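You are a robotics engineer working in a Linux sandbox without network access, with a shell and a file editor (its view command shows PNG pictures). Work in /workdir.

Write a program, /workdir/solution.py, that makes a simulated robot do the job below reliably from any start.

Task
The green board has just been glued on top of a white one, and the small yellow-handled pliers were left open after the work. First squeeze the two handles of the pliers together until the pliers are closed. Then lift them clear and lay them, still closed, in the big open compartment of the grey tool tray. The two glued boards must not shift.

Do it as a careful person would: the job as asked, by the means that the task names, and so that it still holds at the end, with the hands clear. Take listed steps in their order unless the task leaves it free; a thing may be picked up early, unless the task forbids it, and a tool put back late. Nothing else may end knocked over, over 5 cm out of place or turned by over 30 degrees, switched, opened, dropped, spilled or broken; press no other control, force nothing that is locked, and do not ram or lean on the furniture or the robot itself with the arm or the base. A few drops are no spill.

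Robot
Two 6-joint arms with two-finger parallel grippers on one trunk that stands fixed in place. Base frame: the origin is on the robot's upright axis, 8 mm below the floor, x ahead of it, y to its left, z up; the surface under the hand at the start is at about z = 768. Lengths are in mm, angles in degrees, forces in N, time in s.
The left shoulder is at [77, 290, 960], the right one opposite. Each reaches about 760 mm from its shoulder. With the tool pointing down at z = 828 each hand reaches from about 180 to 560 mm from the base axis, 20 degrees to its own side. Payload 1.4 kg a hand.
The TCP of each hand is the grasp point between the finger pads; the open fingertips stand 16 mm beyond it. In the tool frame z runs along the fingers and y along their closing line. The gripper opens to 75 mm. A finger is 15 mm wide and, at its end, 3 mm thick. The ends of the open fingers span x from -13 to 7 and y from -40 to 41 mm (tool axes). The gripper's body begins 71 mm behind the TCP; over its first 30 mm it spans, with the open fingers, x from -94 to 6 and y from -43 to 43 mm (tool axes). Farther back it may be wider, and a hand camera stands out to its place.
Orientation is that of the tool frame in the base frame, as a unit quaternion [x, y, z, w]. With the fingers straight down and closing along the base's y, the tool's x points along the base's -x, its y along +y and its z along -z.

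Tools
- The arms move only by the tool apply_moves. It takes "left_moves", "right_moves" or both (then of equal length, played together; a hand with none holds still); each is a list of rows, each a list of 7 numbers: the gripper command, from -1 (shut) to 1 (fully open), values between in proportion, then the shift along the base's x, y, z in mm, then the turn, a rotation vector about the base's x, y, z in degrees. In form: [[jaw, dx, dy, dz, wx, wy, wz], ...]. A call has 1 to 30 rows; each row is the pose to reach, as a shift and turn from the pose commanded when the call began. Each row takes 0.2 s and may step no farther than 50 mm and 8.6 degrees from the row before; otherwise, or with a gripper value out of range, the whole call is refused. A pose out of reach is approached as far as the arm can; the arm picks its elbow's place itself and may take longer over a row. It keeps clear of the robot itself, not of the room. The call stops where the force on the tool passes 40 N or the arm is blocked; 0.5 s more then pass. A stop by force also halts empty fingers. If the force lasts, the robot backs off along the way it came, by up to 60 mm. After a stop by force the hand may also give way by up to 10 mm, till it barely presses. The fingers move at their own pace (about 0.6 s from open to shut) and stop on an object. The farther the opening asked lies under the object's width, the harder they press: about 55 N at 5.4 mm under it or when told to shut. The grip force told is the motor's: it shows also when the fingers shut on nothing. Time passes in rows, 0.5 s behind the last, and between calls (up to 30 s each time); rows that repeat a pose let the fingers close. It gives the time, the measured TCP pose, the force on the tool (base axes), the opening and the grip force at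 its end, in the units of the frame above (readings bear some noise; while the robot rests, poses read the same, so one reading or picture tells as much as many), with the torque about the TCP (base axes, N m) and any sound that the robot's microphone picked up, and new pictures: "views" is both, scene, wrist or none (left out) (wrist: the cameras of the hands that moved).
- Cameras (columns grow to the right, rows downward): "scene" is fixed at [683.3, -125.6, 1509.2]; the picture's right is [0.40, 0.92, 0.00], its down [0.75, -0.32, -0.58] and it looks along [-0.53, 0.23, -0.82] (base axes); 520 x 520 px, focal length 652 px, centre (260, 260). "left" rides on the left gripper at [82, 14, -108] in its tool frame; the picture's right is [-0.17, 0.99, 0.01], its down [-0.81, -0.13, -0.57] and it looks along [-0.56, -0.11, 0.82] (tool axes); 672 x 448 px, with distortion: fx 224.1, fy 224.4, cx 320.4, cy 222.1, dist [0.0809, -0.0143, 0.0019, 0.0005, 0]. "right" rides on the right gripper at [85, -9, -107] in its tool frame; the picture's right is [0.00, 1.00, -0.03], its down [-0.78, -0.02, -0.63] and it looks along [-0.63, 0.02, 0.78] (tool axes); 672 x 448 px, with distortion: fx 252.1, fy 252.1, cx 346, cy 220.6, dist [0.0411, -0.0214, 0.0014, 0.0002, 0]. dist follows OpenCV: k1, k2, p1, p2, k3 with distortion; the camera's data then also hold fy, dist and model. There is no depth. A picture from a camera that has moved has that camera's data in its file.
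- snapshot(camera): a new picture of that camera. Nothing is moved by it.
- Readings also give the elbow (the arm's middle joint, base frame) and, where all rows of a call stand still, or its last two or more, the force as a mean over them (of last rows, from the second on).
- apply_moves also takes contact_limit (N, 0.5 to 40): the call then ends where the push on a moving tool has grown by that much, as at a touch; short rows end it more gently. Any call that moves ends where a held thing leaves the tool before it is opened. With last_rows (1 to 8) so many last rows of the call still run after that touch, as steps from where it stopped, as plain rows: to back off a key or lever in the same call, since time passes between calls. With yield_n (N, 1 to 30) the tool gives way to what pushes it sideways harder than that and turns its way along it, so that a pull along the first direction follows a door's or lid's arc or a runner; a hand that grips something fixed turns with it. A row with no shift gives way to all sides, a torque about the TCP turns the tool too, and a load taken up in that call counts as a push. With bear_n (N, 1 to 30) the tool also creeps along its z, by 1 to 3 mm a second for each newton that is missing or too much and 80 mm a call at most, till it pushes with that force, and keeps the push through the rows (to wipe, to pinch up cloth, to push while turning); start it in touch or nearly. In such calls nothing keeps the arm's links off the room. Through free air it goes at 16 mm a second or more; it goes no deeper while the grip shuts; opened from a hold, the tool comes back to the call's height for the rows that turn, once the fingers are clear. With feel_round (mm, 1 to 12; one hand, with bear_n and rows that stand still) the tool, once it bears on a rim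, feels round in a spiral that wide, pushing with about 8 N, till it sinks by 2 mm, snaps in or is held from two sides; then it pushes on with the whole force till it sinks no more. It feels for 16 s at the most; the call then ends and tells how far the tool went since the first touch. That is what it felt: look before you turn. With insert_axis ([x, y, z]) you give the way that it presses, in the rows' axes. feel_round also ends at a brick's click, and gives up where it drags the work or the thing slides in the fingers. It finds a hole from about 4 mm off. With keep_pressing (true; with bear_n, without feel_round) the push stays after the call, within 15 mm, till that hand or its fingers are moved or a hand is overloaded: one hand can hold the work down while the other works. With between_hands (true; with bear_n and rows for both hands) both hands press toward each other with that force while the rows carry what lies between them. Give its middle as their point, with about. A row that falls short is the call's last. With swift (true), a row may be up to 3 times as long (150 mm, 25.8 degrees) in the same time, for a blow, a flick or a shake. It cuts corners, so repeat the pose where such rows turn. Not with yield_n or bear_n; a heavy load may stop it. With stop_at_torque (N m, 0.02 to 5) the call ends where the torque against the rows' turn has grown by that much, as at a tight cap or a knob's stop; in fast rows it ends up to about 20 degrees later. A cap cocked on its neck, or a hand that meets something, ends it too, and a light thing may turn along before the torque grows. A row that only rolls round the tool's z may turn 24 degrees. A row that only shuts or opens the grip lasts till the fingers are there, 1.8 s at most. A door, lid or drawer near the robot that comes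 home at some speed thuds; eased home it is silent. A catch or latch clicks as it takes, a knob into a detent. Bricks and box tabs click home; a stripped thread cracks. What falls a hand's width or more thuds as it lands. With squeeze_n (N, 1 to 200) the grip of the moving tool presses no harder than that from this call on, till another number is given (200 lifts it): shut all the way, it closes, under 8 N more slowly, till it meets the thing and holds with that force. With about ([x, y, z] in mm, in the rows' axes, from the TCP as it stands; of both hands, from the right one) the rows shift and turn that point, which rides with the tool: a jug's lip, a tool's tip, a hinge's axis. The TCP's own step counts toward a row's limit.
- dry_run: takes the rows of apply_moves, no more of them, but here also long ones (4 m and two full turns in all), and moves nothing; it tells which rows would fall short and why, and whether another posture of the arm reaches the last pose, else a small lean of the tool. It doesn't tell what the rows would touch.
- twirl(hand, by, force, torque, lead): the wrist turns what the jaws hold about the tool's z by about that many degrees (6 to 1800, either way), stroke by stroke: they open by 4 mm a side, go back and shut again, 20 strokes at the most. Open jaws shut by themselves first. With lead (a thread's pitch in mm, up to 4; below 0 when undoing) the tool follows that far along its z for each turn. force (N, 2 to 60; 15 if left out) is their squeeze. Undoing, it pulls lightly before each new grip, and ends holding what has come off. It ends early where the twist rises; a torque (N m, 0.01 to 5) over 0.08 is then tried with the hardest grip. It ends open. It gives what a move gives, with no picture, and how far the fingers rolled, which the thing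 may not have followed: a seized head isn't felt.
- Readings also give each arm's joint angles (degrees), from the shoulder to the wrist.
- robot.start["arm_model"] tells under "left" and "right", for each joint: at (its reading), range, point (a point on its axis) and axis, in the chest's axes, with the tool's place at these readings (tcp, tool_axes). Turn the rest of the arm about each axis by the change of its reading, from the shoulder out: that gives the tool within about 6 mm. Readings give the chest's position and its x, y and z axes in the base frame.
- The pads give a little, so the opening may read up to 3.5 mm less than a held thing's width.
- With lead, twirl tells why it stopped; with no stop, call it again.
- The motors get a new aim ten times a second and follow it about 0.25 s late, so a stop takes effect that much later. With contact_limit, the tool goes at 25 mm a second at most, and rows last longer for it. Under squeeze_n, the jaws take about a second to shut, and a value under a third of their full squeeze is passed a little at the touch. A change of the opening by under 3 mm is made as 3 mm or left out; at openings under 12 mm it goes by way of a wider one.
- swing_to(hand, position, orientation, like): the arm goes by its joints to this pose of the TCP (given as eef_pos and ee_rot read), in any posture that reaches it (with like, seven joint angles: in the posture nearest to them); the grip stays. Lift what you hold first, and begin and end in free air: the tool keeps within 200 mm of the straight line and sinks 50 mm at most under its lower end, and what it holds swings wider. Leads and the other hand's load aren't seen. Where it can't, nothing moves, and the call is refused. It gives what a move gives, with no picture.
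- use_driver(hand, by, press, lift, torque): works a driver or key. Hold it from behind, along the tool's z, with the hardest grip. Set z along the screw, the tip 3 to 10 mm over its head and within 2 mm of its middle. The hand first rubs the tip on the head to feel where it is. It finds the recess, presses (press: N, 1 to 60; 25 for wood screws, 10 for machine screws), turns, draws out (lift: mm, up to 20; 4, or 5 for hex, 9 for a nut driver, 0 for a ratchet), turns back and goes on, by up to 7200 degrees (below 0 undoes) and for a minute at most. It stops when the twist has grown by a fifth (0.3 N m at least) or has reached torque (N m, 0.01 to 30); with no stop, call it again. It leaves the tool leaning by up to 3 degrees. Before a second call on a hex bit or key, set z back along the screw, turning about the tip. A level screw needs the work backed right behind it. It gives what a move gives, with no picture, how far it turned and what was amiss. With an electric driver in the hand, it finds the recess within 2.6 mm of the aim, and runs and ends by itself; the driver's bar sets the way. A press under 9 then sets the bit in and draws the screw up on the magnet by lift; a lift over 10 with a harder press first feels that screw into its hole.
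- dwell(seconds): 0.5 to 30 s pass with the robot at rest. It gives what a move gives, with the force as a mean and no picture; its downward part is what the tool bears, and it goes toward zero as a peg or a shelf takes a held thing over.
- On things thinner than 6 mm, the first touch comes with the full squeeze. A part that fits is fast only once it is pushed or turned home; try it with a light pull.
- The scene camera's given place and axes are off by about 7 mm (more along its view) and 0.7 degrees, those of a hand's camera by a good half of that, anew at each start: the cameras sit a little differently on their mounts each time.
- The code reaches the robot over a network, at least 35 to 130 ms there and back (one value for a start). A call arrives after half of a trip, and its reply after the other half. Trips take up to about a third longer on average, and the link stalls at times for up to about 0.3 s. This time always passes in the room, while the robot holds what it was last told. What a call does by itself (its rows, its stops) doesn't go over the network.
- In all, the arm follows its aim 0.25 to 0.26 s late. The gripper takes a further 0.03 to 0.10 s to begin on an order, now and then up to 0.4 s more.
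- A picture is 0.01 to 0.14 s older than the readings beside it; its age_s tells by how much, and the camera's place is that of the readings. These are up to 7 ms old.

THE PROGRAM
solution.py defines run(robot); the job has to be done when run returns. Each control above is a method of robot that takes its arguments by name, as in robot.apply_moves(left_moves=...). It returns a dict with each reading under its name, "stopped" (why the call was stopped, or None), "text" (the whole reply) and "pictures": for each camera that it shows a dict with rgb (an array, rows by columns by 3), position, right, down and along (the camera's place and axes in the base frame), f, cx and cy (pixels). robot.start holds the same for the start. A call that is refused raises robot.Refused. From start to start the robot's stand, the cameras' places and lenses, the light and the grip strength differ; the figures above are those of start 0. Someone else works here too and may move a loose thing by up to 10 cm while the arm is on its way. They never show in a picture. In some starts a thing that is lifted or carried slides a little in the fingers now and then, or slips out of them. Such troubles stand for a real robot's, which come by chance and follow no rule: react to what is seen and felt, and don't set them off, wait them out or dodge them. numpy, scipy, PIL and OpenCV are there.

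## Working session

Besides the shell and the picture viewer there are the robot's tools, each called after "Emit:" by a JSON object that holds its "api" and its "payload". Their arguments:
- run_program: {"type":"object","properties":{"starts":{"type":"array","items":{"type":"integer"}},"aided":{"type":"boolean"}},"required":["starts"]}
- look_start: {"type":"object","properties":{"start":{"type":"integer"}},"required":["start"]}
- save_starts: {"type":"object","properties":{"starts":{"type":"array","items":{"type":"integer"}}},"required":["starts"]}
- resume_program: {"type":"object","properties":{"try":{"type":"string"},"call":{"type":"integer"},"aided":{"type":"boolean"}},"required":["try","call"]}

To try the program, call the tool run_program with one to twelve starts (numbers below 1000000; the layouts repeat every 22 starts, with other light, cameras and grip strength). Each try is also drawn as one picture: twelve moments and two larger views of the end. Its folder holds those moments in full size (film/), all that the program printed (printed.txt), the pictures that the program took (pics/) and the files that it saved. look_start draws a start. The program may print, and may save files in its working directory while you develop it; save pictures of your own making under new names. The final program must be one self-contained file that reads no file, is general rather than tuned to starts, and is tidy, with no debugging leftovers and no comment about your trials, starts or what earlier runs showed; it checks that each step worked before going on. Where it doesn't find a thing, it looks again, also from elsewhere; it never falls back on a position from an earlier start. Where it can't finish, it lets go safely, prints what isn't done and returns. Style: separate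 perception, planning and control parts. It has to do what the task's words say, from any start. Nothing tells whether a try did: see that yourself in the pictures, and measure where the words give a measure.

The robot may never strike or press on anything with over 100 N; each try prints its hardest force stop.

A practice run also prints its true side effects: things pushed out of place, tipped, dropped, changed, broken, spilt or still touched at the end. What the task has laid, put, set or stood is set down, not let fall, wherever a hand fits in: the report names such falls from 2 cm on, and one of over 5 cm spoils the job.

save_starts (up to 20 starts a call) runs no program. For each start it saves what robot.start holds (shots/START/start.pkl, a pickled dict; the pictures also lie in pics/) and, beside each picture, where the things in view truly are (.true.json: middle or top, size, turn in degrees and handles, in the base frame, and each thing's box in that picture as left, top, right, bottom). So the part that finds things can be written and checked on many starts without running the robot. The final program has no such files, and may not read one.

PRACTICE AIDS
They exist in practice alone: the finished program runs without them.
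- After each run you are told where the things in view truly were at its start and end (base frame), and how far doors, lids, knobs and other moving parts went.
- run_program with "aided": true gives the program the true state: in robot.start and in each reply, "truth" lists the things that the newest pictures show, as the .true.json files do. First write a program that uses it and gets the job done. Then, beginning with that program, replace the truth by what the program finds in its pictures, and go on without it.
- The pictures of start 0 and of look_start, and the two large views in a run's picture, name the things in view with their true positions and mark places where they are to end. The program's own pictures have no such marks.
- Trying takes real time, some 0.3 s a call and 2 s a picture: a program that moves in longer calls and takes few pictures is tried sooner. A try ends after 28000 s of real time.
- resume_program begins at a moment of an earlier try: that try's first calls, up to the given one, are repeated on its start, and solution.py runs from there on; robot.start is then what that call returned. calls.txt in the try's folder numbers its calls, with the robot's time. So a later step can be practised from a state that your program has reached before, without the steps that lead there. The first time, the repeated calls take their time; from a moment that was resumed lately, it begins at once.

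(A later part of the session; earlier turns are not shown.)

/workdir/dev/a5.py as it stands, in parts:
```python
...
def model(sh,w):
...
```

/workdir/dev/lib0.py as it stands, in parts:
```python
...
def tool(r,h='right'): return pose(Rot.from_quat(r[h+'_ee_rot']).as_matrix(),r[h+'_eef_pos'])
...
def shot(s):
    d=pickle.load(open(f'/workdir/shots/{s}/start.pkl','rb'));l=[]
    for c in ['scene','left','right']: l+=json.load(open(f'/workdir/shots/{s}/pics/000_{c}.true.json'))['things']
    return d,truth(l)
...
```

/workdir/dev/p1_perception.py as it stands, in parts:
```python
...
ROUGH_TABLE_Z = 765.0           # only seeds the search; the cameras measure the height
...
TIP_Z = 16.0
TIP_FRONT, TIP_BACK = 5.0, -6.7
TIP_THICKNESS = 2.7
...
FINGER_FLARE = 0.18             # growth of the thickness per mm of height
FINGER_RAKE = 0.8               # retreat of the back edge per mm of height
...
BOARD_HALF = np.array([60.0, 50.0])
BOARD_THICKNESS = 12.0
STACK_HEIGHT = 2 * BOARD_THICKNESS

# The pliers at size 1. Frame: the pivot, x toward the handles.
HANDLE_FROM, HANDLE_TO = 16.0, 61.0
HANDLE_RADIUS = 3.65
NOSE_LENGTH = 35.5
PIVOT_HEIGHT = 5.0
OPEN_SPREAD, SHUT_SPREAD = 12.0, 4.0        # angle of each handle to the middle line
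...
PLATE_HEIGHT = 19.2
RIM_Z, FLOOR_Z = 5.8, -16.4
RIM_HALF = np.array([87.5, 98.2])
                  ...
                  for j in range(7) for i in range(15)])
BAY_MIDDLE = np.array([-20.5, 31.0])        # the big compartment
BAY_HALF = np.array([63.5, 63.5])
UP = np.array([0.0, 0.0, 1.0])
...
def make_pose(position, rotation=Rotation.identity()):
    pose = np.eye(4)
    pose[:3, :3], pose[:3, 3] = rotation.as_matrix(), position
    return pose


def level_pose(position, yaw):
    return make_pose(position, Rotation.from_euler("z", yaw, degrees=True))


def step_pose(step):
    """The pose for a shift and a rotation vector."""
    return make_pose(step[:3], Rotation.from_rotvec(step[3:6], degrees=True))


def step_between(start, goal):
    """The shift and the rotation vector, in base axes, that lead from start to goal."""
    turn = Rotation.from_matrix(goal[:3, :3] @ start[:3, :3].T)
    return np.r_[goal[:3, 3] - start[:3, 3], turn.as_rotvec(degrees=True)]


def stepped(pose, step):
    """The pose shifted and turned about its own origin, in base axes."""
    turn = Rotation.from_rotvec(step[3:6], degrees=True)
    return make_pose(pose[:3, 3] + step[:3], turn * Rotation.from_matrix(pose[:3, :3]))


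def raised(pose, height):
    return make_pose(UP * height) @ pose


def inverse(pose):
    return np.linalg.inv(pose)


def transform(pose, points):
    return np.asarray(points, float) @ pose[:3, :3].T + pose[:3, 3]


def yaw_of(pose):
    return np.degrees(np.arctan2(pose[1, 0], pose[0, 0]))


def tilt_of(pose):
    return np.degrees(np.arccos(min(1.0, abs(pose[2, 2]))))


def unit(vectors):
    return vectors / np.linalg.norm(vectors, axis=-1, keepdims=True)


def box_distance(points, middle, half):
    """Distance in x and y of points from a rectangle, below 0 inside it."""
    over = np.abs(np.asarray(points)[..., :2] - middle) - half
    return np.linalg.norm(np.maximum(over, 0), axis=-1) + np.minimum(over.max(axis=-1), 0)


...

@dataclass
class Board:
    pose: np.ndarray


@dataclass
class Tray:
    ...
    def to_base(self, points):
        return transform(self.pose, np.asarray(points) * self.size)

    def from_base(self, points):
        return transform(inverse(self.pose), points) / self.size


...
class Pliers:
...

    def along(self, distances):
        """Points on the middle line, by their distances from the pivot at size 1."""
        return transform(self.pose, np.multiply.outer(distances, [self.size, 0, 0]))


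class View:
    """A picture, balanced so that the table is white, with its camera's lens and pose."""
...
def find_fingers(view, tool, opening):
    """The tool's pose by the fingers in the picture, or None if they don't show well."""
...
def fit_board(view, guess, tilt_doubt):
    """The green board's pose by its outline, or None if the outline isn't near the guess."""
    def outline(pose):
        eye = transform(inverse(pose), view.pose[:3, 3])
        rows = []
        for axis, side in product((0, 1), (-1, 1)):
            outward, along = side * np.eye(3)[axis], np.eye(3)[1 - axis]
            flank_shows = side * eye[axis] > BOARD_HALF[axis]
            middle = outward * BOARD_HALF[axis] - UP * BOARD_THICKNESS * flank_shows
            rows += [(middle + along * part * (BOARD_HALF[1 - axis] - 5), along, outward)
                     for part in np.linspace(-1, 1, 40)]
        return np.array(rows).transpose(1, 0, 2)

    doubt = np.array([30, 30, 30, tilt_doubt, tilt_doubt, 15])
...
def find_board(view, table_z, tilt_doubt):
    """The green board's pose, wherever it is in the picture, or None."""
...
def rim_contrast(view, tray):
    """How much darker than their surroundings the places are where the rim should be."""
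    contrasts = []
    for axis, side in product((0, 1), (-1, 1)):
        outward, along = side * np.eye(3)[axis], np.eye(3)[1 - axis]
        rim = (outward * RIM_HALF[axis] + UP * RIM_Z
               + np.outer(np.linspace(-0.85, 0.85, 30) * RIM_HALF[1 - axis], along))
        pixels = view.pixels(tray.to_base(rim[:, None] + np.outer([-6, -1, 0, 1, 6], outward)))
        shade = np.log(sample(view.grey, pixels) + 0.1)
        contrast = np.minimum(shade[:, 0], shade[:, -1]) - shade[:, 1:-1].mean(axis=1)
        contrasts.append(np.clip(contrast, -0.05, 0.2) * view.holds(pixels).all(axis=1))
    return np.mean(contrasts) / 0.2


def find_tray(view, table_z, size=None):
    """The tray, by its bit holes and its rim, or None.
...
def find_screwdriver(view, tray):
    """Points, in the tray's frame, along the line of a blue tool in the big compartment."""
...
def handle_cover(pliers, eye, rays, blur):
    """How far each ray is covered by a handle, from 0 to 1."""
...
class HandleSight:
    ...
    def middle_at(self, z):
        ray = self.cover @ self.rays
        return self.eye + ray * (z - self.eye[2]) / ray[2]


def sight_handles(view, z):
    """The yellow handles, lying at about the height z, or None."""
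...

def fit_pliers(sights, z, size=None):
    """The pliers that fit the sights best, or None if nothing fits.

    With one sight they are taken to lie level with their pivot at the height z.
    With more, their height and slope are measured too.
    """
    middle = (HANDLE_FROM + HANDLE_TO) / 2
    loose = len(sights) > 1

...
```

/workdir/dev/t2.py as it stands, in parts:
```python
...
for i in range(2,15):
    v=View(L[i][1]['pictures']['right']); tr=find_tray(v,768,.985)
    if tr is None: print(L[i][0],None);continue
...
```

```bash
cd /workdir && tail -n 20 runs/00[678]*/out.txt
```

```text
==> runs/006_start10/out.txt <==
dn [2.6, 2.3, 24.7] [1.8, 1.6, 4.3]
repeat 1 [[0.6, 0.6, 3.6], [0.8, 1.0, 3.1], [1.5, 1.3, 4.3]]
repeat 3 [[1.4, 1.3, 3.8], [1.5, 0.8, 3.5], [1.7, 0.8, 4.3]]
repeat 15 [[2.4, 2.2, 4.1], [2.1, 1.6, 4.6], [2.2, 1.4, 4.4]]
steps.5 [4.5, 3.6, 2.6, 2.4, 1.4, 1.4, 0.7, -0.3, -0.3, -0.3, -1.1, -2.1]
jaw [1.3, 1.2, -2.5] [1.8, 1.3, -2.7]
relax [1.3, 1.9, 4.4] [-0.4, 0.9, 3.5] [1.1, 0.8, 3.9] [1.3, 1.0, 3.9]
pulses [3.8, 3.6, 3.7, 3.2, 2.1, 1.7, 0.9, 0.2, -0.2, -0.8, -1.4, -1.1]
pulsesup [-1.2, 0.6, 0.6, 1.3, 1.7, 1.7, 2.0, 2.5, 2.6, 3.4, 4.4, 4.8]

==> runs/006_start2/out.txt <==
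dn [0.8, 0.6, 24.2] [1.2, 0.9, 4.3]
repeat 1 [[1.5, 0.7, 5.2], [1.6, 0.5, 4.7], [1.9, 0.8, 4.0]]
repeat 3 [[1.1, 0.4, 3.4], [1.7, 0.3, 4.0], [2.5, 0.7, 5.0]]
repeat 15 [[3.1, 0.1, 4.8], [2.9, 0.2, 4.8], [3.7, 1.5, 5.6]]
steps.5 [4.0, 3.3, 2.4, 2.4, 1.5, 0.5, 0.6, 0.0, 0.0, -1.0, -1.4, -1.4]
jaw [2.2, 0.7, -2.0] [2.1, 0.5, -2.1]
relax [1.5, 0.7, 2.5] [1.5, -0.1, 2.4] [1.7, 0.1, 2.4] [1.7, 0.2, 2.4]
pulses [2.6, 2.2, 1.6, 1.1, 0.8, 0.3, -0.3, -1.0, -0.9, -1.1, -0.9, -1.9]
pulsesup [-2.0, -1.6, -1.5, -1.4, -0.7, -0.1, 0.8, 1.3, 2.0, 2.4, 3.0, 2.7]

==> runs/006_start4/out.txt <==
dn [0.2, 0.2, 19.8] [0.2, 0.7, 0.6]
repeat 1 [[0.2, 0.2, -0.6], [-0.5, -0.2, -1.6], [-0.5, -0.3, -1.3]]
repeat 3 [[-0.2, 0.4, -0.9], [0.4, -0.1, 0.1], [-0.5, -0.4, -1.5]]
repeat 15 [[-0.2, 0.3, -0.8], [-1.1, -0.8, -3.7], [-0.1, -0.0, -2.7]]
steps.5 [-2.5, -2.6, -2.6, -3.1, -3.5, -4.1, -4.8, -4.8, -5.9, -5.9, -5.9, -7.1]
jaw [-0.2, -0.3, -8.5] [-1.1, -1.0, -8.3]
relax [0.8, 0.2, 1.3] [0.6, -0.1, 1.3] [0.7, -0.0, 1.3] [0.8, -0.1, 1.3]
pulses [0.7, 0.6, 0.5, -0.1, -0.6, -0.6, -1.8, -0.8, -1.9, -0.6, -0.8, -0.6]
pulsesup [-0.5, 1.4, 1.3, 1.5, 3.0, 2.8, 2.6, 2.6, 4.4, 4.9, 3.4, 3.6]
```

```bash
cd /workdir/dev && python3 - <<'EOF'
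s=open('p1_perception.py').read()
s=s.replace('''BOARD_THICKNESS = 12.0
''','''BOARD_THICKNESS = 12.0
BOARD_BEVEL = 1.2
''')
s=s.replace('''            flank_shows = side * eye[axis] > BOARD_HALF[axis]
            middle = outward * BOARD_HALF[axis] - UP * BOARD_THICKNESS * flank_shows
''','''            flank_shows = side * eye[axis] > BOARD_HALF[axis]
            depth = BOARD_THICKNESS - BOARD_BEVEL if flank_shows else BOARD_BEVEL
            core = outward * (BOARD_HALF[axis] - BOARD_BEVEL) - UP * depth
            grazed = unit(np.cross(core - eye, along))
            middle = core + grazed * np.sign(grazed @ outward) * BOARD_BEVEL
''')
s=s.replace('''        contrast = np.minimum(shade[:, 0], shade[:, -1]) - shade[:, 1:-1].mean(axis=1)
        contrasts.append(np.clip(contrast, -0.05, 0.2)''','''        contrast = np.minimum(shade[:, 0] + 0.15, shade[:, -1]) - shade[:, 1:-1].mean(axis=1)
        contrasts.append(np.clip(contrast, -0.05, 0.2)''')
s=s.replace('''@dataclass
class Board:
    pose: np.ndarray


''','')
i=s.index('def fit_pliers')
s=s[:i]+'''def between_fingers(sight, tool, opening):
    """The sight without the rays that the fingers block."""
    eye, rays = transform(inverse(tool), sight.eye), sight.rays @ tool[:3, :3]
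    at_front = eye + rays * (TIP_FRONT + 1 - eye[0]) / np.minimum(rays[:, :1], -1e-3)
    at_tips = eye + rays * (TIP_Z - eye[2]) / rays[:, 2:]
    aside = np.maximum(np.abs(at_front[:, 1]), np.abs(at_tips[:, 1]))
    clear = (at_front[:, 2] > TIP_Z) | (aside < opening / 2 - 0.5)
    return replace(sight, rays=sight.rays[clear], cover=sight.cover[clear])


def fit_pliers(sights, like, free=()):
    """The pliers that fit the sights best, or None if nothing fits.

    Place, heading and spread are always measured. Of "size", "height" and "slope", those
    named in free are measured too, and the others are taken over from the pliers like.
    """
    kept = np.array([100 * like.size, like.along(HANDLE_MIDDLE)[2], like.slope])
    loose = np.isin(["size", "height", "slope"], free)

    def varied(values):
        x, y, yaw, spread = values[:4]
        percent, z, slope = np.where(loose, values[4:], kept)
        turn = Rotation.from_euler("ZY", [yaw, -slope], degrees=True)
        pose = make_pose([x, y, z], turn) @ make_pose([-HANDLE_MIDDLE * percent / 100, 0, 0])
        return Pliers(pose, percent / 100, abs(spread))

    def misses(values):
        pliers = varied(values)
        return np.concatenate([handle_cover(pliers, s.eye, s.rays, s.blur) - s.cover
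                               for s in sights] + [(values[4:] - kept) / 50])

    yellow = sum(np.sum(s.cover ** 2) for s in sights)
    if min(np.sum(s.cover) for s in sights) < 30:
        return None
    x, y, _ = sights[0].middle_at(kept[1])
    starts = sorted((np.r_[x, y, yaw, spread, kept] for yaw in range(0, 360, 15)
                     for spread in (SHUT_SPREAD, OPEN_SPREAD)),
                    key=lambda values: np.sum(misses(values) ** 2))
    best = min((least_squares(misses, start, ftol=1e-4, max_nfev=30) for start in starts[:4]),
               key=lambda fit: fit.cost)
    pliers = varied(best.x)
    return pliers if 2 * best.cost < 0.2 * yellow and 0.75 < pliers.size < 1.3 else None


def crossing_height(first, second):
    """The height at which two sights of the handles come closest to each other."""
    gap = first.middle_at(0) - second.middle_at(0)
    change = first.middle_at(1) - second.middle_at(1) - gap
    return -(gap @ change) / (change @ change)
'''
s=s.replace('''HANDLE_RADIUS = 3.65
''','''HANDLE_MIDDLE = (HANDLE_FROM + HANDLE_TO) / 2
HANDLE_RADIUS = 3.65
''')
s=s.replace('''    def along(self, distances):''','''    @property
    def slope(self):
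        """How steeply the middle line rises toward the handles."""
        return np.degrees(np.arcsin(self.pose[2, 0]))

    def width_at(self, distance):
        """The width over both handles, by the distance from the pivot at size 1."""
        return 2 * self.size * (distance * np.tan(np.radians(self.spread)) + HANDLE_RADIUS)

    def along(self, distances):''')
open('p1_perception.py','w').write(s)
EOF
cat > t3.py <<'EOF'
import p1_perception as P
from p1_perception import *
from lib0 import shot
np.set_printoptions(precision=2,suppress=True,linewidth=220)
S=[shot(s) for s in range(40)]
for b in (0,.8,1.2,1.6,2):
    P.BOARD_BEVEL=b; o=[]
    for d,T in S:
        v=View(d['pictures']['scene']); B=find_board(v,765,5); e=B[:3,3]-T['green printed cover']['centre']-[0,0,6]
        o.append([*(e@v.pose[:3,:3]),tilt_of(B),*(B[:3,2]@v.pose[:3,:3]-UP@v.pose[:3,:3])[:2]*57])
    print(b,np.mean(o,0),np.std(o,0))
EOF
python3 t3.py
cat > p2_control.py <<'EOF'


# ===================================================================== planning

TIP_DEPTH = 3.6                 # how far the fingertips reach below the handles' axis
LEAST_TIP_CLEARANCE = 1.2
CARRY_HEIGHT = 44.0             # of the held pliers' underside above the table
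LOOK_HEIGHT = 95.0              # of the fingertips above the table


@dataclass
class Bench:
    """What is known of the work place."""
    table_z: float = ROUGH_TABLE_Z
    board: np.ndarray = None
    tray: Tray = None
    screwdriver: np.ndarray = None

    def screwdriver_distance(self, spots):
        """Distance of points in the tray's frame from the screwdriver's side."""
        if self.screwdriver is None:
            return np.full(spots.shape[:-1], np.inf)
        return np.linalg.norm(spots[..., None, :2] - self.screwdriver, axis=-1).min(axis=-1) - 7

    def room_in_bay(self, spots):
        """How much room points in the tray's frame have in the big compartment."""
        return np.minimum(-box_distance(spots, BAY_MIDDLE, BAY_HALF),
                          self.screwdriver_distance(spots))

    def surface(self, points, margin=0.0):
        """The height of the highest thing within the margin of each point."""
        spots = self.tray.from_base(points)
        in_tray = np.select([self.room_in_bay(spots) > margin,
                             box_distance(spots, BAY_MIDDLE, BAY_HALF) < -margin,
                             box_distance(spots, PLATE_MIDDLE, PLATE_HALF) < -margin],
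                            [FLOOR_Z, FLOOR_Z + 14, 0.0], RIM_Z)
        return np.select(
            [box_distance(spots, 0, RIM_HALF + 2.5) < margin,
             box_distance(transform(inverse(self.board), points), 0, BOARD_HALF) < margin],
            [self.tray.pose[2, 3] + in_tray * self.tray.size, self.board[2, 3]], self.table_z)


class Reach:
    """Tells from the arm's model which poses, as the arm reads them, it reaches with ease."""

    JOINT_MARGINS = np.array([3, 3, 0, 24, 2, 3, 6])        # the elbow stays well bent

    def __init__(self, model, chest):
        self.start = np.array(model["at"], float)
        self.limits = np.array(model["range"], float).T + np.outer([1, -1], self.JOINT_MARGINS)
        self.points = transform(chest, model["point"])
        self.axes = np.array(model["axis"]) @ chest[:3, :3].T
        self.tool = chest @ make_pose(model["tcp"],
                                      Rotation.from_matrix(np.transpose(model["tool_axes"])))

    def _forward(self, angles):
        turns = Rotation.from_rotvec(self.axes * (angles - self.start)[:, None], degrees=True)
        chain, points, axes = np.eye(4), [], []
        for turn, point, axis in zip(turns.as_matrix(), self.points, self.axes):
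            points.append(transform(chain, point))
            axes.append(chain[:3, :3] @ axis)
            joint = np.eye(4)
            joint[:3, :3], joint[:3, 3] = turn, point - turn @ point
            chain = chain @ joint
        pose = chain @ self.tool
        return pose, np.c_[np.radians(np.cross(axes, pose[:3, 3] - points)), axes].T

    def reaches(self, pose):
        angles = self.start
        for _ in range(20):
            now, jacobian = self._forward(angles)
            miss = step_between(now, pose)
            if np.abs(miss).max() < 0.1:
                angles = (angles + 180) % 360 - 180
                return np.all((self.limits[0] - 1e-6 <= angles) & (angles <= self.limits[1] + 1e-6))
            change = np.linalg.lstsq(jacobian, miss, rcond=None)[0]
            angles = angles + change / max(1.0, np.abs(change).max() / 25)
        return False

    def bearing(self, point):
        """The direction from the shoulder to a point."""
        x, y = point[:2] - self.points[0, :2]
        return np.degrees(np.arctan2(y, x))

    def heading(self, pose):
        """The hand's heading, counted so that the wrist can turn straight between two of them."""
        bearing = self.bearing(pose[:3, 3])
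        return bearing + (yaw_of(pose) - bearing) % 360 - 180

    def leaned(self, pose, error, most):
        """The pose leaned away from the shoulder just enough to be reached, or None."""
        across = level_pose([0, 0, 0], self.bearing(pose[:3, 3]))[:3, 1]
        for lean in np.arange(0, most + 0.1, 3):
            trial = stepped(pose, np.r_[0, 0, 0, -across * lean])
            if self.reaches(trial @ inverse(error)):
                return trial
        return None


def hand_pose(tips, heading):
    """The tool pointing down, its fingertips at a point, its camera looking along the heading."""
    return level_pose(tips, heading) @ step_pose([0, 0, TIP_Z, 0, 180, 0])


def looking_pose(point, heading, height, aside=0.0):
    """A hand pose from which the camera sees a point well clear of the fingers."""
    return hand_pose(transform(level_pose([*point[:2], height], heading), [-15, aside, 0]), heading)


def finger_hull(opening):
    """Points round both fingers, in the tool frame."""
    return np.array([[x, side * (opening / 2 + part * (TIP_THICKNESS + FINGER_FLARE * h)), TIP_Z - h]
                     for h in (0, 7, 14, 21) for side in (-1, 1) for part in (0, 1)
                     for x in (TIP_FRONT, TIP_BACK, TIP_BACK - FINGER_RAKE * h)])


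def settled(pliers, bench):
    """The pliers put exactly onto the surface under them, if they were seen lying flat on it."""
    ground = bench.surface(pliers.along(np.linspace(-5, HANDLE_MIDDLE, 6)))
    middle = pliers.along(HANDLE_MIDDLE)
    z = ground.max() + PIVOT_HEIGHT * pliers.size
    if np.ptp(ground) > 1 or abs(middle[2] - z) > 4 or abs(pliers.slope) > 6:
        return pliers
    return replace(pliers, pose=level_pose([*pliers.pose[:2, 3], z], yaw_of(pliers.pose)))


def is_put_away(pliers, bench):
    """Whether the pliers lie shut on the floor of the big compartment."""
    ends = bench.tray.from_base(pliers.along([-NOSE_LENGTH, HANDLE_TO]))
    return (pliers.spread < SHUT_SPREAD + 1.5 and ends[:, 2].max() < FLOOR_Z + PIVOT_HEIGHT + 8
            and box_distance(ends, BAY_MIDDLE, BAY_HALF).max() < 0)


@dataclass
class Grip:
    """A way to take the handles."""
    distance: float             # from the pivot, at size 1
    turn: float                 # 0 with the camera over the nose, 180 with it over the handles
    opening: float
    lean: Rotation = Rotation.identity()

    def tool_pose(self, pliers):
        depth = min(TIP_DEPTH, PIVOT_HEIGHT * pliers.size - LEAST_TIP_CLEARANCE)
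        pose = pliers.pose @ hand_pose([self.distance * pliers.size, 0, -depth], self.turn)
        tips = transform(pose, [0, 0, TIP_Z])
        return make_pose(tips, self.lean) @ make_pose(-tips) @ pose


def plan_grip(pliers, bench, arm):
    """The best grip for which the arm reaches and the fingers have room, or None."""
    for most_lean, (play, margin), turn, distance in product(
            (0, 15), ((11, 4), (6, 3), (3.5, 1.5)), (0, 180), (36, 44, 29, 52)):
        grip = Grip(distance, turn, pliers.width_at(distance + 12) + 2 * play)
        upright = grip.tool_pose(pliers)
        pose = arm.reach.leaned(upright, arm.error, most_lean)
        if pose is None:
            continue
        grip.lean = Rotation.from_matrix(pose[:3, :3] @ upright[:3, :3].T)
        hull = transform(grip.tool_pose(pliers), finger_hull(grip.opening))
        if np.all(hull[:, 2] > bench.surface(hull, margin) - 1):
            return grip
    return None


def plan_laying(held, bench, arm):
    """The tool pose that lays the held pliers where the compartment has most room, or None.

    held gives the pliers in the tool frame.
    """
    tray = bench.tray
    middle = (HANDLE_TO - NOSE_LENGTH) / 2 * held.size
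    half_width = held.width_at(HANDLE_TO) / 2
    body = [[x * held.size, y, 0] for x, y in ((-NOSE_LENGTH, 0), (HANDLE_TO, half_width),
                                               (HANDLE_TO, -half_width))]
    shape = np.r_[body, transform(inverse(held.pose), finger_hull(2 * half_width + 12))]
    places = np.array([[*(BAY_MIDDLE + shift), FLOOR_Z]
                       for shift in product(np.arange(-30, 31, 3), repeat=2)])
    best, best_score = None, -np.inf
    for yaw in range(0, 360, 10):
        turn = level_pose([0, 0, 0], yaw) @ make_pose([-middle, 0, PIVOT_HEIGHT * held.size])
        rooms = bench.room_in_bay(places[:, None] + transform(turn, shape) / tray.size).min(axis=1)
        upright = tray.pose @ make_pose(places[rooms.argmax()] * tray.size) @ turn @ inverse(held.pose)
        score = rooms.max() - 0.02 * abs(arm.reach.heading(upright) - arm.reach.heading(arm.pose))
        if rooms.max() < 2 or score < best_score:
            continue
        pose = arm.reach.leaned(upright, arm.error, 24)
        if pose is None:
            continue
        laid = replace(held, pose=pose @ held.pose)
        score -= 0.3 * np.linalg.norm(step_between(upright, pose)[3:]) + 0.8 * abs(laid.slope)
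        if score > best_score:
            floor = tray.to_base([0, 0, FLOOR_Z])[2]
            best, best_score = raised(pose, floor - underside(held, pose)), score
    return best


def underside(held, tool):
    """The height of the lowest point of the held pliers or of the fingers."""
    pliers = replace(held, pose=tool @ held.pose)
    heights = pliers.along([-NOSE_LENGTH, 0, HANDLE_TO])[:, 2]
    fingers = transform(tool, finger_hull(held.width_at(HANDLE_MIDDLE)))
    return min(np.min(heights - held.size * np.array([2, PIVOT_HEIGHT, HANDLE_RADIUS])),
               fingers[:, 2].min())


# ====================================================================== control

FULL_OPENING = 75.0
SQUEEZE_FORCE = 50.0
ATTEMPTS = 8


class Setback(Exception):
    """A step didn't work; the job can go on with a fresh look."""


class Failure(Exception):
    """The job can't go on."""


class Arm:
    """One arm: the pose that it is told, the pose that it reads, and how wrong that reading is."""

    def __init__(self, robot, side):
        self.robot, self.side, self.reply = robot, side, robot.start
        chest = make_pose(robot.start["chest position"],
                          Rotation.from_matrix(np.transpose(robot.start["chest axes"])))
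        self.reach = Reach(robot.start["arm_model"][side], chest)
        self.aim = self.reading
        self.error = np.eye(4)
        self.asked_opening = FULL_OPENING

    @property
    def reading(self):
        return make_pose(self.reply[f"{self.side}_eef_pos"],
                         Rotation.from_quat(self.reply[f"{self.side}_ee_rot"]))

    @property
    def pose(self):
        return self.reading @ self.error

    @property
    def opening(self):
        return self.reply[f"{self.side}_opening"]

    @property
    def lag(self):
        """How far the hand stays above the height that it is told."""
        return self.reading[2, 3] - self.aim[2, 3]

    def _play(self, aims, **options):
        jaw = 2 * self.asked_opening / FULL_OPENING - 1
        for first in range(0, len(aims), 20):
            batch = aims[first:first + 20]
            rows = [[float(jaw), *step_between(self.aim, aim).tolist()] for aim in batch]
            self.reply = self.robot.apply_moves(**{f"{self.side}_moves": rows}, **options)
            if self.reply["stopped"]:
                self.aim = self.reading
                raise Setback(f"the {self.side} arm stopped: {self.reply['stopped']}")
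            self.aim = batch[-1]

    def _glide(self, aims, pace):
        """Lead the aim through poses, by at most pace mm and 7 degrees a row."""
        rows = [self.aim]
        for aim in aims:
            start = rows[-1]
            step = step_between(start, aim)
            count = int(max(np.linalg.norm(step[:3]) / pace, np.linalg.norm(step[3:]) / 7)) + 1
            rows += [stepped(start, step * k / count) for k in range(1, count + 1)]
        self._play(rows[1:])

    def travel(self, goal, pace=25.0):
        """Go straight to a pose, turning the way the wrist allows and leaning where reach needs it."""
        start = self.pose
        swing = self.reach.heading(goal) - self.reach.heading(start)
        rest = step_between(start, stepped(goal, [0, 0, 0, 0, 0, -swing]))
        count = int(max(np.linalg.norm(rest[:3]) / 60, abs(swing) / 27)) + 1
        aims = []
        for part in np.arange(1, count + 1) / count:
            pose = stepped(stepped(start, rest * part), [0, 0, 0, 0, 0, swing * part])
            pose = self.reach.leaned(pose, self.error, 45)
            if pose is None:
                raise Setback("a place is out of the arm's reach")
            aims.append(pose @ inverse(self.error))
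        self._glide(aims, pace)

    def shift(self, step, pace=8.0):
        """Add a shift and a turn to the aim, so that the arm's present lag is allowed for."""
        self._glide([stepped(self.aim, step)], pace)

    def lower(self, distance):
        """Creep down by a distance; tell whether the hand got there without meeting anything."""
        goal = self.reading[2, 3] - distance
        most_lag = max(self.lag, 4.0) + 5
        while (rest := self.reading[2, 3] - goal) > 0.4:
            if self.lag > most_lag:
                return False
            self.shift([0, 0, -np.clip((rest - 1) / 2, 0.4, 3), 0, 0, 0], pace=2)
        return True

    def ease(self):
        """Take the downward pull off the joints, so that they don't slip while the jaws move."""
        self.shift([0, 0, max(self.lag - 1.5, 2.5), 0, 0, 0])

    def set_opening(self, opening):
        self.asked_opening = min(opening, FULL_OPENING)
        self._play([self.aim] * 3, squeeze_n=SQUEEZE_FORCE)


class Job:
    def __init__(self, robot):
        self.robot = robot
        self.arm = Arm(robot, "right")
        self.bench = Bench()
        self.mount = None           # the hand camera's pose in the tool frame
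        self.size = None            # of the pliers, once measured from close by
        self.held = None            # the pliers in the tool frame, while they are held

    # ------------------------------------------------------------------ looking

    def scene_view(self):
        return View(self.robot.snapshot(camera="scene")["pictures"]["scene"])

    def hand_view(self):
        """A picture from the hand, with the camera's pose as well as it is known."""
        arm = self.arm
        arm.reply = self.robot.snapshot(camera=arm.side)
        view = View(arm.reply["pictures"][arm.side])
        if self.mount is None and (tool := find_fingers(view, arm.reading, arm.opening)) is not None:
            self.mount = inverse(tool) @ view.pose
        view.pose = arm.pose @ (inverse(arm.reading) @ view.pose if self.mount is None else self.mount)
        return view

    def note_board(self, view, tilt_doubt=6.0):
        """The board's pose as it appears in a view, or None."""
        known = self.bench.board
        seen = find_board(view, self.bench.table_z, tilt_doubt)
        if seen is None and known is not None:
            seen = fit_board(view, known, tilt_doubt)
        if seen is not None and known is not None and seen[:3, 0] @ known[:3, 0] < 0:
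            seen = seen @ level_pose([0, 0, 0], 180)
        return seen

    def look(self, landmarks):
        """Take a picture from the hand and place the hand by the first landmark that shows.

        Gives the view and the names of the landmarks seen, whose places are brought up to date.
        """
        arm, bench, view = self.arm, self.bench, self.hand_view()
        found = []
        for name in landmarks:
            if name == "board":
                known, seen = bench.board, self.note_board(view)
            else:
                tray = find_tray(view, bench.table_z, bench.tray.size)
                known, seen = bench.tray.pose, tray and tray.pose
            if seen is None or abs(seen[2, 3] - known[2, 3]) > 45:
                continue
            levelled = level_pose([*seen[:2, 3], known[2, 3]], yaw_of(seen))
            change = np.abs(step_between(known, levelled))
            if found or change[:2].max() > 10 or change[5] > 3:
                known[:] = levelled
            if not found:
                correction = known @ inverse(seen)
                arm.error = inverse(arm.reading) @ correction @ arm.pose
                view.pose = correction @ view.pose
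            if name == "tray" and (line := find_screwdriver(view, bench.tray)) is not None:
                bench.screwdriver = line
            found.append(name)
        return view, found

    def landmarks_near(self, point):
        """The landmarks' names, the one nearer to a point first."""
        to_board = box_distance(transform(inverse(self.bench.board), point), 0, BOARD_HALF)
        to_tray = box_distance(self.bench.tray.from_base(point), 0, RIM_HALF)
        return ["board", "tray"] if to_board < to_tray + 40 else ["tray", "board"]

    def search_views(self):
        """Ever new views of the table, from the scene camera and from the hand in several places."""
        yield self.scene_view()
        for spot in ([330, -180], [340, -40], [320, 90], [430, -130], [330, -330]):
            self.rise(LOOK_HEIGHT + 30)
            tips = np.r_[spot, self.bench.table_z + LOOK_HEIGHT + 30]
            self.arm.travel(hand_pose(tips, self.arm.reach.bearing(tips) - 30))
            yield self.hand_view()
            yield self.scene_view()

    def survey(self):
        """Find the boards, which tell the table's height, and the tray."""
        bench = self.bench
        for view in self.search_views():
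            seen = self.note_board(view, tilt_doubt=0.7)
            if seen is not None:
                bench.board = level_pose(seen[:3, 3], yaw_of(seen))
                bench.table_z = seen[2, 3] - STACK_HEIGHT
                if view.dist.any():
                    view.pose = bench.board @ inverse(seen) @ view.pose
                if tray := find_tray(view, bench.table_z):
                    middle = [*tray.pose[:2, 3], bench.table_z + PLATE_HEIGHT * tray.size]
                    bench.tray = Tray(level_pose(middle, yaw_of(tray.pose)), tray.size)
                    bench.screwdriver = find_screwdriver(view, tray)
                    return
        raise Failure("the boards or the tray can't be found")

    def spot_pliers(self, view):
        """The pliers as one view shows them, taken to lie on what is under them, or None."""
        z = self.bench.table_z + STACK_HEIGHT + PIVOT_HEIGHT
        sight = sight_handles(view, z)
        if sight is None:
            return None
        z = float(self.bench.surface(sight.middle_at(z))) + PIVOT_HEIGHT
        like = Pliers(make_pose(UP * z), self.size or 1.0, OPEN_SPREAD)
        return fit_pliers([sight], like, ["size"]) or replace(
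            like, pose=make_pose(sight.middle_at(z) - [HANDLE_MIDDLE, 0, 0]))

    def find_pliers(self):
        """Search for the pliers, then measure them from two sides."""
        if self.size and (rough := self.spot_pliers(self.hand_view())):
            return self.measure_pliers(rough)
        for view in self.search_views():
            if rough := self.spot_pliers(view):
                return self.measure_pliers(rough)
        raise Failure("the pliers can't be found")

    def measure_pliers(self, rough):
        arm, bench = self.arm, self.bench
        middle = rough.along(HANDLE_MIDDLE)
        bearing = arm.reach.bearing(middle)
        heading = bearing + np.clip((yaw_of(rough.pose) - bearing + 180) % 360 - 180, -80, 80)
        sights = []
        for aside in (-35, 35):
            arm.travel(looking_pose(middle, heading, bench.table_z + LOOK_HEIGHT, aside))
            view, _ = self.look(self.landmarks_near(middle))
            sights.append(sight_handles(view, middle[2]))
        if not all(sights) or self.mount is None:
            raise Setback("the hand's camera doesn't show the pliers and the fingers")
        like = Pliers(make_pose(UP * crossing_height(*sights)), self.size or rough.size, 0)
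        pliers = fit_pliers(sights, like, ["height", "slope"] + ["size"] * (self.size is None))
        if pliers is None or not -3 < pliers.along(HANDLE_MIDDLE)[2] - bench.table_z < 70:
            raise Setback("the two pictures of the pliers don't agree")
        self.size = pliers.size
        return settled(pliers, bench)

    def check_held(self, view):
        """Make sure that the pliers are still in the fingers, and note how they sit there."""
        arm = self.arm
        like = replace(self.held, pose=arm.pose @ self.held.pose)
        sight = sight_handles(view, like.along(HANDLE_MIDDLE)[2])
        seen = sight and fit_pliers([between_fingers(sight, arm.pose, arm.opening)], like, ["slope"])
        if seen and seen.pose[:3, 0] @ like.pose[:3, 0] > 0:
            self.held = replace(self.held, pose=inverse(arm.pose) @ seen.pose)
        self.check_grip()
        return seen

    def check_grip(self):
        if self.arm.opening < HANDLE_RADIUS:
            self.held = None
            raise Setback("the pliers aren't in the fingers")

    # ------------------------------------------------------------------- acting

    def rise(self, height):
        """Go straight up till the fingertips are at least this high above the table."""
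        missing = self.bench.table_z + height + TIP_Z - self.arm.pose[2, 3]
        if missing > 8:
            self.arm.travel(raised(self.arm.pose, missing), pace=12)

    def straddle(self, pliers):
        """Bring the open fingers down on both sides of the handles, just clear of the surface."""
        arm = self.arm
        grip = plan_grip(pliers, self.bench, arm)
        if grip is None:
            raise Setback("the fingers can't get at the handles")
        landmarks = self.landmarks_near(pliers.along(grip.distance))[:1]
        above = self.bench.table_z + STACK_HEIGHT + 45 + TIP_Z - grip.tool_pose(pliers)[2, 3]
        arm.asked_opening = grip.opening
        arm.travel(raised(grip.tool_pose(pliers), above + 20))
        arm.travel(raised(grip.tool_pose(pliers), above), pace=10)
        for _ in range(10):
            view, _ = self.look(landmarks)
            sight = sight_handles(view, pliers.along(HANDLE_MIDDLE)[2])
            seen = sight and fit_pliers([between_fingers(sight, arm.pose, arm.opening)], pliers)
            if not seen or np.abs(step_between(pliers.pose, seen.pose)).max() > 15:
                raise Setback("the pliers aren't where they were")
            pliers = seen
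            miss = step_between(arm.pose, grip.tool_pose(pliers))
            height = -miss[2]
            lined_up = np.linalg.norm(miss[:2]) < 4 and np.abs(miss[3:]).max() < 2.5
            if height > 16:
                arm.shift(miss + np.r_[UP * max(height - 25, 11), 0, 0, 0], pace=5)
            elif not lined_up or height < -0.9:
                arm.shift(np.r_[UP * (28 - height), 0, 0, 0])
            elif height > 0.8:
                if not arm.lower(height):
                    arm.ease()
                    return pliers, grip
            else:
                arm.ease()
                return pliers, grip
        raise Setback("the hand doesn't settle over the handles")

    def squeeze(self, pliers, grip):
        """Shut the fingers and make sure that the pliers closed."""
        arm = self.arm
        arm.set_opening(0.0)
        shut = replace(pliers, spread=SHUT_SPREAD)
        self.held = replace(shut, pose=inverse(arm.pose) @ pliers.pose)
        seen = self.check_held(self.hand_view())
        if arm.opening > shut.width_at(grip.distance + 12) + 1.5:
            raise Setback("the pliers didn't close")

    def carry(self):
        """Lift the pliers clear and take them over the big compartment; give the pose to lay them."""
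        arm, bench = self.arm, self.bench

        def aloft(pose):
            return raised(pose, bench.table_z + CARRY_HEIGHT - underside(self.held, pose))

        arm.travel(raised(aloft(arm.pose), 4), pace=5)
        self.check_held(self.look(self.landmarks_near(arm.pose[:3, 3]))[0])
        for _ in range(5):
            goal = plan_laying(self.held, bench, arm)
            if goal is None:
                raise Failure("the arm doesn't reach a free place in the compartment")
            if np.linalg.norm(step_between(arm.pose, goal)[[0, 1, 5]]) < 15:
                return goal
            arm.travel(raised(aloft(goal), 2), pace=15)
            self.check_grip()
            self.check_held(self.look(["tray"])[0])
        raise Failure("the hand doesn't settle over the compartment")

    def lay(self, goal):
        arm = self.arm
        arm.shift(step_between(arm.pose, raised(goal, 30)), pace=5)
        arm.shift(step_between(arm.pose, raised(goal, 12)), pace=5)
        self.check_held(self.hand_view())
        self.let_go()

    def let_go(self):
        """Set the held pliers down on what is under them and open the fingers."""
        arm = self.arm
        pliers = replace(self.held, pose=arm.pose @ self.held.pose)
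        ground = self.bench.surface(pliers.along(np.linspace(-NOSE_LENGTH, HANDLE_TO, 20))).max()
        arm.lower(underside(self.held, arm.pose) - ground)
        arm.ease()
        self.held = None
        arm.set_opening(arm.opening + 14)

    def perform(self):
        left = Arm(self.robot, "left")
        left.travel(hand_pose([270, 370, left.pose[2, 3]], 0), pace=35)
        self.survey()
        for _ in range(ATTEMPTS):
            try:
                self.rise(LOOK_HEIGHT)
                self.arm.set_opening(FULL_OPENING)
                pliers = self.find_pliers()
                if is_put_away(pliers, self.bench):
                    return
                self.squeeze(*self.straddle(pliers))
                self.lay(self.carry())
            except Setback as setback:
                print(f"Trying again: {setback}.")
                if self.held and self.arm.opening > HANDLE_RADIUS:
                    self.let_go()
                self.held = None
        raise Failure("too many attempts went wrong")

    def withdraw(self):
        if self.held:
            self.let_go()
        self.rise(LOOK_HEIGHT + 30)


def run(robot):
    job = Job(robot)
    try:
        job.perform()
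        print("Done: the pliers lie closed in the tray's big compartment.")
    except (Failure, Setback, robot.Refused) as reason:
        print(f"Not done: the pliers don't lie closed in the tray, because {reason}.")
    job.withdraw()
EOF
sed -i 's/^BAY_MIDDLE = /PLATE_MIDDLE = np.array([-21.0, -64.0])\nPLATE_HALF = np.array([64.0, 31.0])\nBAY_MIDDLE = /' p1_perception.py
cat > p3_debug.py <<'EOF'


# ---- development wrapper (not part of the final file)
import pickle as _pk, traceback as _tb
np.set_printoptions(precision=1, suppress=True, linewidth=200)
_OUT=[]; _LOG=[]; _T=[0.0]
def _p(*a): _OUT.append(f'[{len(_LOG)-1} {_T[0]:.0f}s] '+' '.join(str(x) for x in a))
def _fp(p): return None if p is None else f'{p.pose[:3,3]} yaw {yaw_of(p.pose):.1f} slope {p.slope:.1f} size {p.size:.3f} spread {p.spread:.1f}'
class _Rec:
    def __init__(s,r): s._r=r; s.start=r.start; s.Refused=r.Refused; _LOG.append(('start',{},r.start))
    def __getattr__(s,n):
        def f(**k):
            r=getattr(s._r,n)(**k); _LOG.append((n,k,r)); _T[0]=r.get('time_s',_T[0])
            extra=[l for l in r['text'].split('\n') if not l.startswith(('left_','right_','chest','time_s')) and 'joints allow' not in l]
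            if extra or r['stopped']: _p('REPLY',r['stopped'],extra)
            return r
        return f
def _wrap(o,n,after):
    f=o[n] if isinstance(o,dict) else getattr(o,n)
    def g(*a,**k):
        try: r=f(*a,**k)
        except (Setback,Failure) as e:
            _p(n,'RAISED',e); raise
        m=after(r,*a)
        if m is not None: _p(n,m)
        return r
    if isinstance(o,dict): o[n]=g
    else: setattr(o,n,g)
_G=globals(); _I=np.eye(4)
_wrap(_G,'fit_pliers',lambda r,s,*a:f'{len(s)} {_fp(r)}')
_wrap(_G,'find_fingers',lambda r,v,t,o:'none' if r is None else step_between(_I,inverse(t)@r))
_wrap(_G,'plan_grip',lambda r,*a:str(r and (r.distance,r.turn,round(float(r.opening),1),r.lean.as_rotvec(degrees=True))))
_wrap(_G,'plan_laying',lambda r,*a:'none' if r is None else f'{r[:3,3]} heading {(yaw_of(r))%360-180:.0f} tilt {tilt_of(r):.1f}')
_wrap(Job,'look',lambda r,j,*a:f'{r[1]} err {step_between(j.arm.reading,j.arm.pose)} tips above table {transform(j.arm.pose,finger_hull(j.arm.opening))[:,2].min()-j.bench.table_z:.1f} tilt {tilt_of(j.arm.pose):.1f} lag {j.arm.lag:.1f} tcp {j.arm.pose[:3,3]}')
_wrap(Job,'survey',lambda r,j:f'{j.bench.board[:3,3]} tray {j.bench.tray.pose[:3,3]} {yaw_of(j.bench.tray.pose):.1f} {j.bench.tray.size:.3f}')
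_wrap(Job,'check_held',lambda r,j,*a:f'opening {j.arm.opening} force {j.arm.reply["right_grasp_force"]} held {_fp(j.held)}')
_wrap(Arm,'lower',lambda r,a,d:f'{d:.1f} {r} lag {a.lag:.1f} f {a.reply["right_wrist_force"]}')
for _n in ('straddle','squeeze','carry','lay','let_go','find_pliers'): _wrap(Job,_n,lambda *a:'ok')
_run=run
def run(robot):
    try: _run(_Rec(robot))
    except Exception: _p(_tb.format_exc()); print(_tb.format_exc())
    open('out.txt','w').write('\n'.join(_OUT)+'\n'); _pk.dump(_LOG,open('log.pkl','wb'))
EOF
cat > build.sh <<'EOF'
#!/bin/bash
cd /workdir/dev; cat p1_perception.py p2_control.py > main.py; cat main.py "$@" > ../solution.py; python3 -c "import sys; sys.path.insert(0,'..'); sys.dont_write_bytecode=True; import solution"
EOF
chmod +x build.sh; ./build.sh p3_debug.py; cat > t4.py <<'EOF'
from main import *
import pickle,time
L=pickle.load(open('/workdir/runs/003_start0/log.pkl','rb'))
class R: start=L[0][1]
a=Arm(R,'right')
for t,r in L[2:]:
    a.reply=r; t0=time.time(); print(t,np.round(step_between(a.reach._forward(np.array(r['right_joint angles']))[0],a.reading),1),a.reach.reaches(a.reading),round(time.time()-t0,3))
EOF
python3 t4.py
```

```text
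0 [-0.94  0.54  9.09  1.04 -0.37 -0.51] [7.23 7.09 9.27 0.86 0.46 0.76]
0.8 [-0.54  0.2   6.54  0.84 -0.29 -0.32] [7.09 7.05 9.32 0.79 0.37 0.73]
1.2 [-0.36  0.06  5.43  0.76 -0.25 -0.21] [7.07 7.02 9.09 0.74 0.35 0.71]
1.6 [-0.18 -0.1   4.28  0.72 -0.2  -0.11] [7.05 7.01 8.95 0.69 0.34 0.69]
2 [ 0.04 -0.32  2.98  0.79 -0.17 -0.04] [7.25 7.19 9.   0.71 0.36 0.73]
h160 [-0.  -0.1 -0.  -0.  -0.1  0. ] False 0.001
h110 [-0.1  0.   0.2 -0.  -0.  -0. ] True 0.001
h70 [-0.3  0.4 -0.   0.1  0.1 -0. ] True 0.001
h45 [-0.2 -0.   0.3 -0.   0.  -0. ] True 0.001
half [ 0.  -0.2  0.1 -0.   0.1  0. ] True 0.001
shut [-0.1  0.3 -0.2  0.   0.1  0. ] True 0.001
up70 [-0.5 -0.1 -0.3 -0.1  0.   0.1] True 0.001
pitch20 [ 0.2  0.3 -0.   0.  -0.  -0.1] True 0.001
yaw0 [-0.   0.2 -0.1  0.   0.  -0. ] True 0.001
tray-45 [ 0.1  0.3  0.2  0.  -0.1 -0. ] False 0.001
tray-45low [-0.2  0.3 -0.2 -0.1 -0.1  0. ] True 0.001
tray45 [ 0.1 -0.2  0.2  0.  -0.  -0.1] True 0.001
tray45low [-0.2  0.1  0.1  0.  -0.1 -0.1] True 0.001
```

```bash
cd /workdir/dev && sed -i 's/^BOARD_BEVEL = 1.2/BOARD_BEVEL = 1.5/' p1_perception.py && ./build.sh p3_debug.py
```

```text
(no output)
```

Emit:
{"api": "run_program", "payload": {"starts": [0], "aided": true}}

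```text
start 0: the program ran to its end; ended at 8 s after 6 calls; force stops 0; side effects: none; picture: runs/007_start0/film.png
truly, at the start (base frame, mm): small pliers middle [409.0, -96.0, 796.0], turned -180.0 degrees; pliers handle middle [403.0, -86.0, 797.0], turned to -0.0 degrees (shut -16.0, open 3.0); grey tool tray top [343.0, 133.0, 771.0], turned -176.0 degrees; green printed cover middle [409.0, -96.0, 786.0], turned -180.0 degrees; white printed plaque middle [409.0, -96.0, 774.0], turned -180.0 degrees; grey tool tray middle [366.0, 103.0, 781.0], turned -176.0 degrees; blue screwdriver middle [392.0, 132.0, 779.0], turned -180.0 degrees; crochet hook middle [468.0, 219.0, 771.0], turned -180.0 degrees; white yarn skein middle [541.0, 71.0, 807.0], turned -11.0 degrees; white yarn length middle [548.0, 243.0, 775.0]; tweezer leg middle [622.0, 113.0, 772.0], turned to -0.0 degrees (shut 0.0, open 6.0); hex driver middle [630.0, 216.0, 774.0], turned -180.0 degrees
truly, at the end (base frame, mm): small pliers middle [409.0, -96.0, 796.0], turned -180.0 degrees; pliers handle middle [403.0, -86.0, 797.0], turned to -0.0 degrees (shut -16.0, open 3.0); grey tool tray top [343.0, 133.0, 771.0], turned -176.0 degrees; green printed cover middle [409.0, -96.0, 786.0], turned -180.0 degrees; white printed plaque middle [409.0, -96.0, 774.0], turned -180.0 degrees; yarn end middle [583.0, 12.0, 774.0]; white yarn skein middle [541.0, 71.0, 807.0], turned -11.0 degrees; grey tool tray middle [366.0, 103.0, 781.0], turned -176.0 degrees; blue screwdriver middle [392.0, 132.0, 779.0], turned -180.0 degrees; white printed bracket middle [670.0, -256.0, 789.0], turned -180.0 degrees; tweezer leg middle [622.0, 113.0, 772.0], turned to -0.0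 degrees (shut 0.0, open 6.0); black tweezers middle [625.0, 117.0, 774.0], turned 159.0 degrees; crochet hook middle [468.0, 219.0, 771.0], turned -180.0 degrees; hex driver middle [630.0, 216.0, 774.0], turned -180.0 degrees; white yarn length middle [548.0, 243.0, 775.0]; printer cord middle [856.0, -205.0, 776.0]
truly, parts that move: pliers handle turns from -16 (shut) to 3 (open) degrees: -0 at the start, -0 to -0 on the way, -0 at the end; tweezer leg turns from 0 (shut) to 6 (open) degrees: -0 at the start, -0 to -0 on the way, -0 at the end
Traceback (most recent call last):
  File "solution.py", line 1186, in run
    try: _run(_Rec(robot))
         ~~~~^^^^^^^^^^^^^
  File "solution.py", line 1141, in run
    job.perform()
    ~~~~~~~~~~~^^
  File "solution.py", line 1120, in perform
    pliers = self.find_pliers()
  File "solution.py", line 1166, in g
    try: r=f(*a,**k)
           ~^^^^^^^^
  File "solution.py", line 985, in find_pliers
    return self.measure_pliers(rough)
           ~~~~~~~~~~~~~~~~~~~^^^^^^^
  File "solution.py", line 996, in measure_pliers
    view, _ = self.look(self.landmarks_near(middle))
              ~~~~~~~~~^^^^^^^^^^^^^^^^^^^^^^^^^^^^^
  File "solution.py", line 1166, in g
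    try: r=f(*a,**k)
           ~^^^^^^^^
  File "solution.py", line 912, in look
    arm, bench, view = self.arm, self.bench, self.hand_view()
                                             ~~~~~~~~~~~~~~^^
  File "solution.py", line 892, in hand_view
    if self.mount is None and (tool := find_fingers(view, arm.reading, arm.opening)) is not None:
                                                          ^^^^^^^^^^^
  File "solution.py", line 798, in reading
    return make_pose(self.reply[f"{self.side}_eef_pos"],
                     ~~~~~~~~~~^^^^^^^^^^^^^^^^^^^^^^^^
KeyError: 'right_eef_pos'
```

```bash
cd /workdir && cat $(ls -d runs/* | tail -1)/out.txt | cut -c1-220 | head -70
```

```text
[2 3s] REPLY None ['taken']
[2 3s] survey [415.4 -88.4 794.7] tray [374.4 109.2 789.6] 3.4 0.984
[4 5s] REPLY None ['taken']
[4 5s] fit_pliers 1 [405.1 -99.5 799.7] yaw 63.4 slope 0.0 size 0.923 spread 13.0
[6 8s] REPLY None ['taken']
[6 8s] Traceback (most recent call last):
  File "solution.py", line 1186, in run
    try: _run(_Rec(robot))
         ~~~~^^^^^^^^^^^^^
  File "solution.py", line 1141, in run
    job.perform()
    ~~~~~~~~~~~^^
  File "solution.py", line 1120, in perform
    pliers = self.find_pliers()
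  File "solution.py", line 1166, in g
    try: r=f(*a,**k)
           ~^^^^^^^^
  File "solution.py", line 985, in find_pliers
    return self.measure_pliers(rough)
           ~~~~~~~~~~~~~~~~~~~^^^^^^^
  File "solution.py", line 996, in measure_pliers
    view, _ = self.look(self.landmarks_near(middle))
              ~~~~~~~~~^^^^^^^^^^^^^^^^^^^^^^^^^^^^^
  File "solution.py", line 1166, in g
    try: r=f(*a,**k)
           ~^^^^^^^^
  File "solution.py", line 912, in look
    arm, bench, view = self.arm, self.bench, self.hand_view()
                                             ~~~~~~~~~~~~~~^^
  File "solution.py", line 892, in hand_view
    if self.mount is None and (tool := find_fingers(view, arm.reading, arm.opening)) is not None:
                                                          ^^^^^^^^^^^
  File "solution.py", line 798, in reading
    return make_pose(self.reply[f"{self.side}_eef_pos"],
                     ~~~~~~~~~~^^^^^^^^^^^^^^^^^^^^^^^^
KeyError: 'right_eef_pos'
```

```bash
cd /workdir/dev && python3 - <<'EOF'
s=open('p2_control.py').read()
s=s.replace('''        arm.reply = self.robot.snapshot(camera=arm.side)
        view = View(arm.reply["pictures"][arm.side])
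''','''        view = View(arm.take_picture())
''')
s=s.replace('''    def set_opening(self''','''    def take_picture(self):
        """A picture from this hand, with fresh readings."""
        self._play([self.aim], views="wrist")
        return self.reply["pictures"][self.side]

    def set_opening(self''')
open('p2_control.py','w').write(s)
EOF
sed -i "s/'chest','time_s'))/'chest','time_s','taken'))/" p3_debug.py; ./build.sh p3_debug.py
```

```text
(no output)
```

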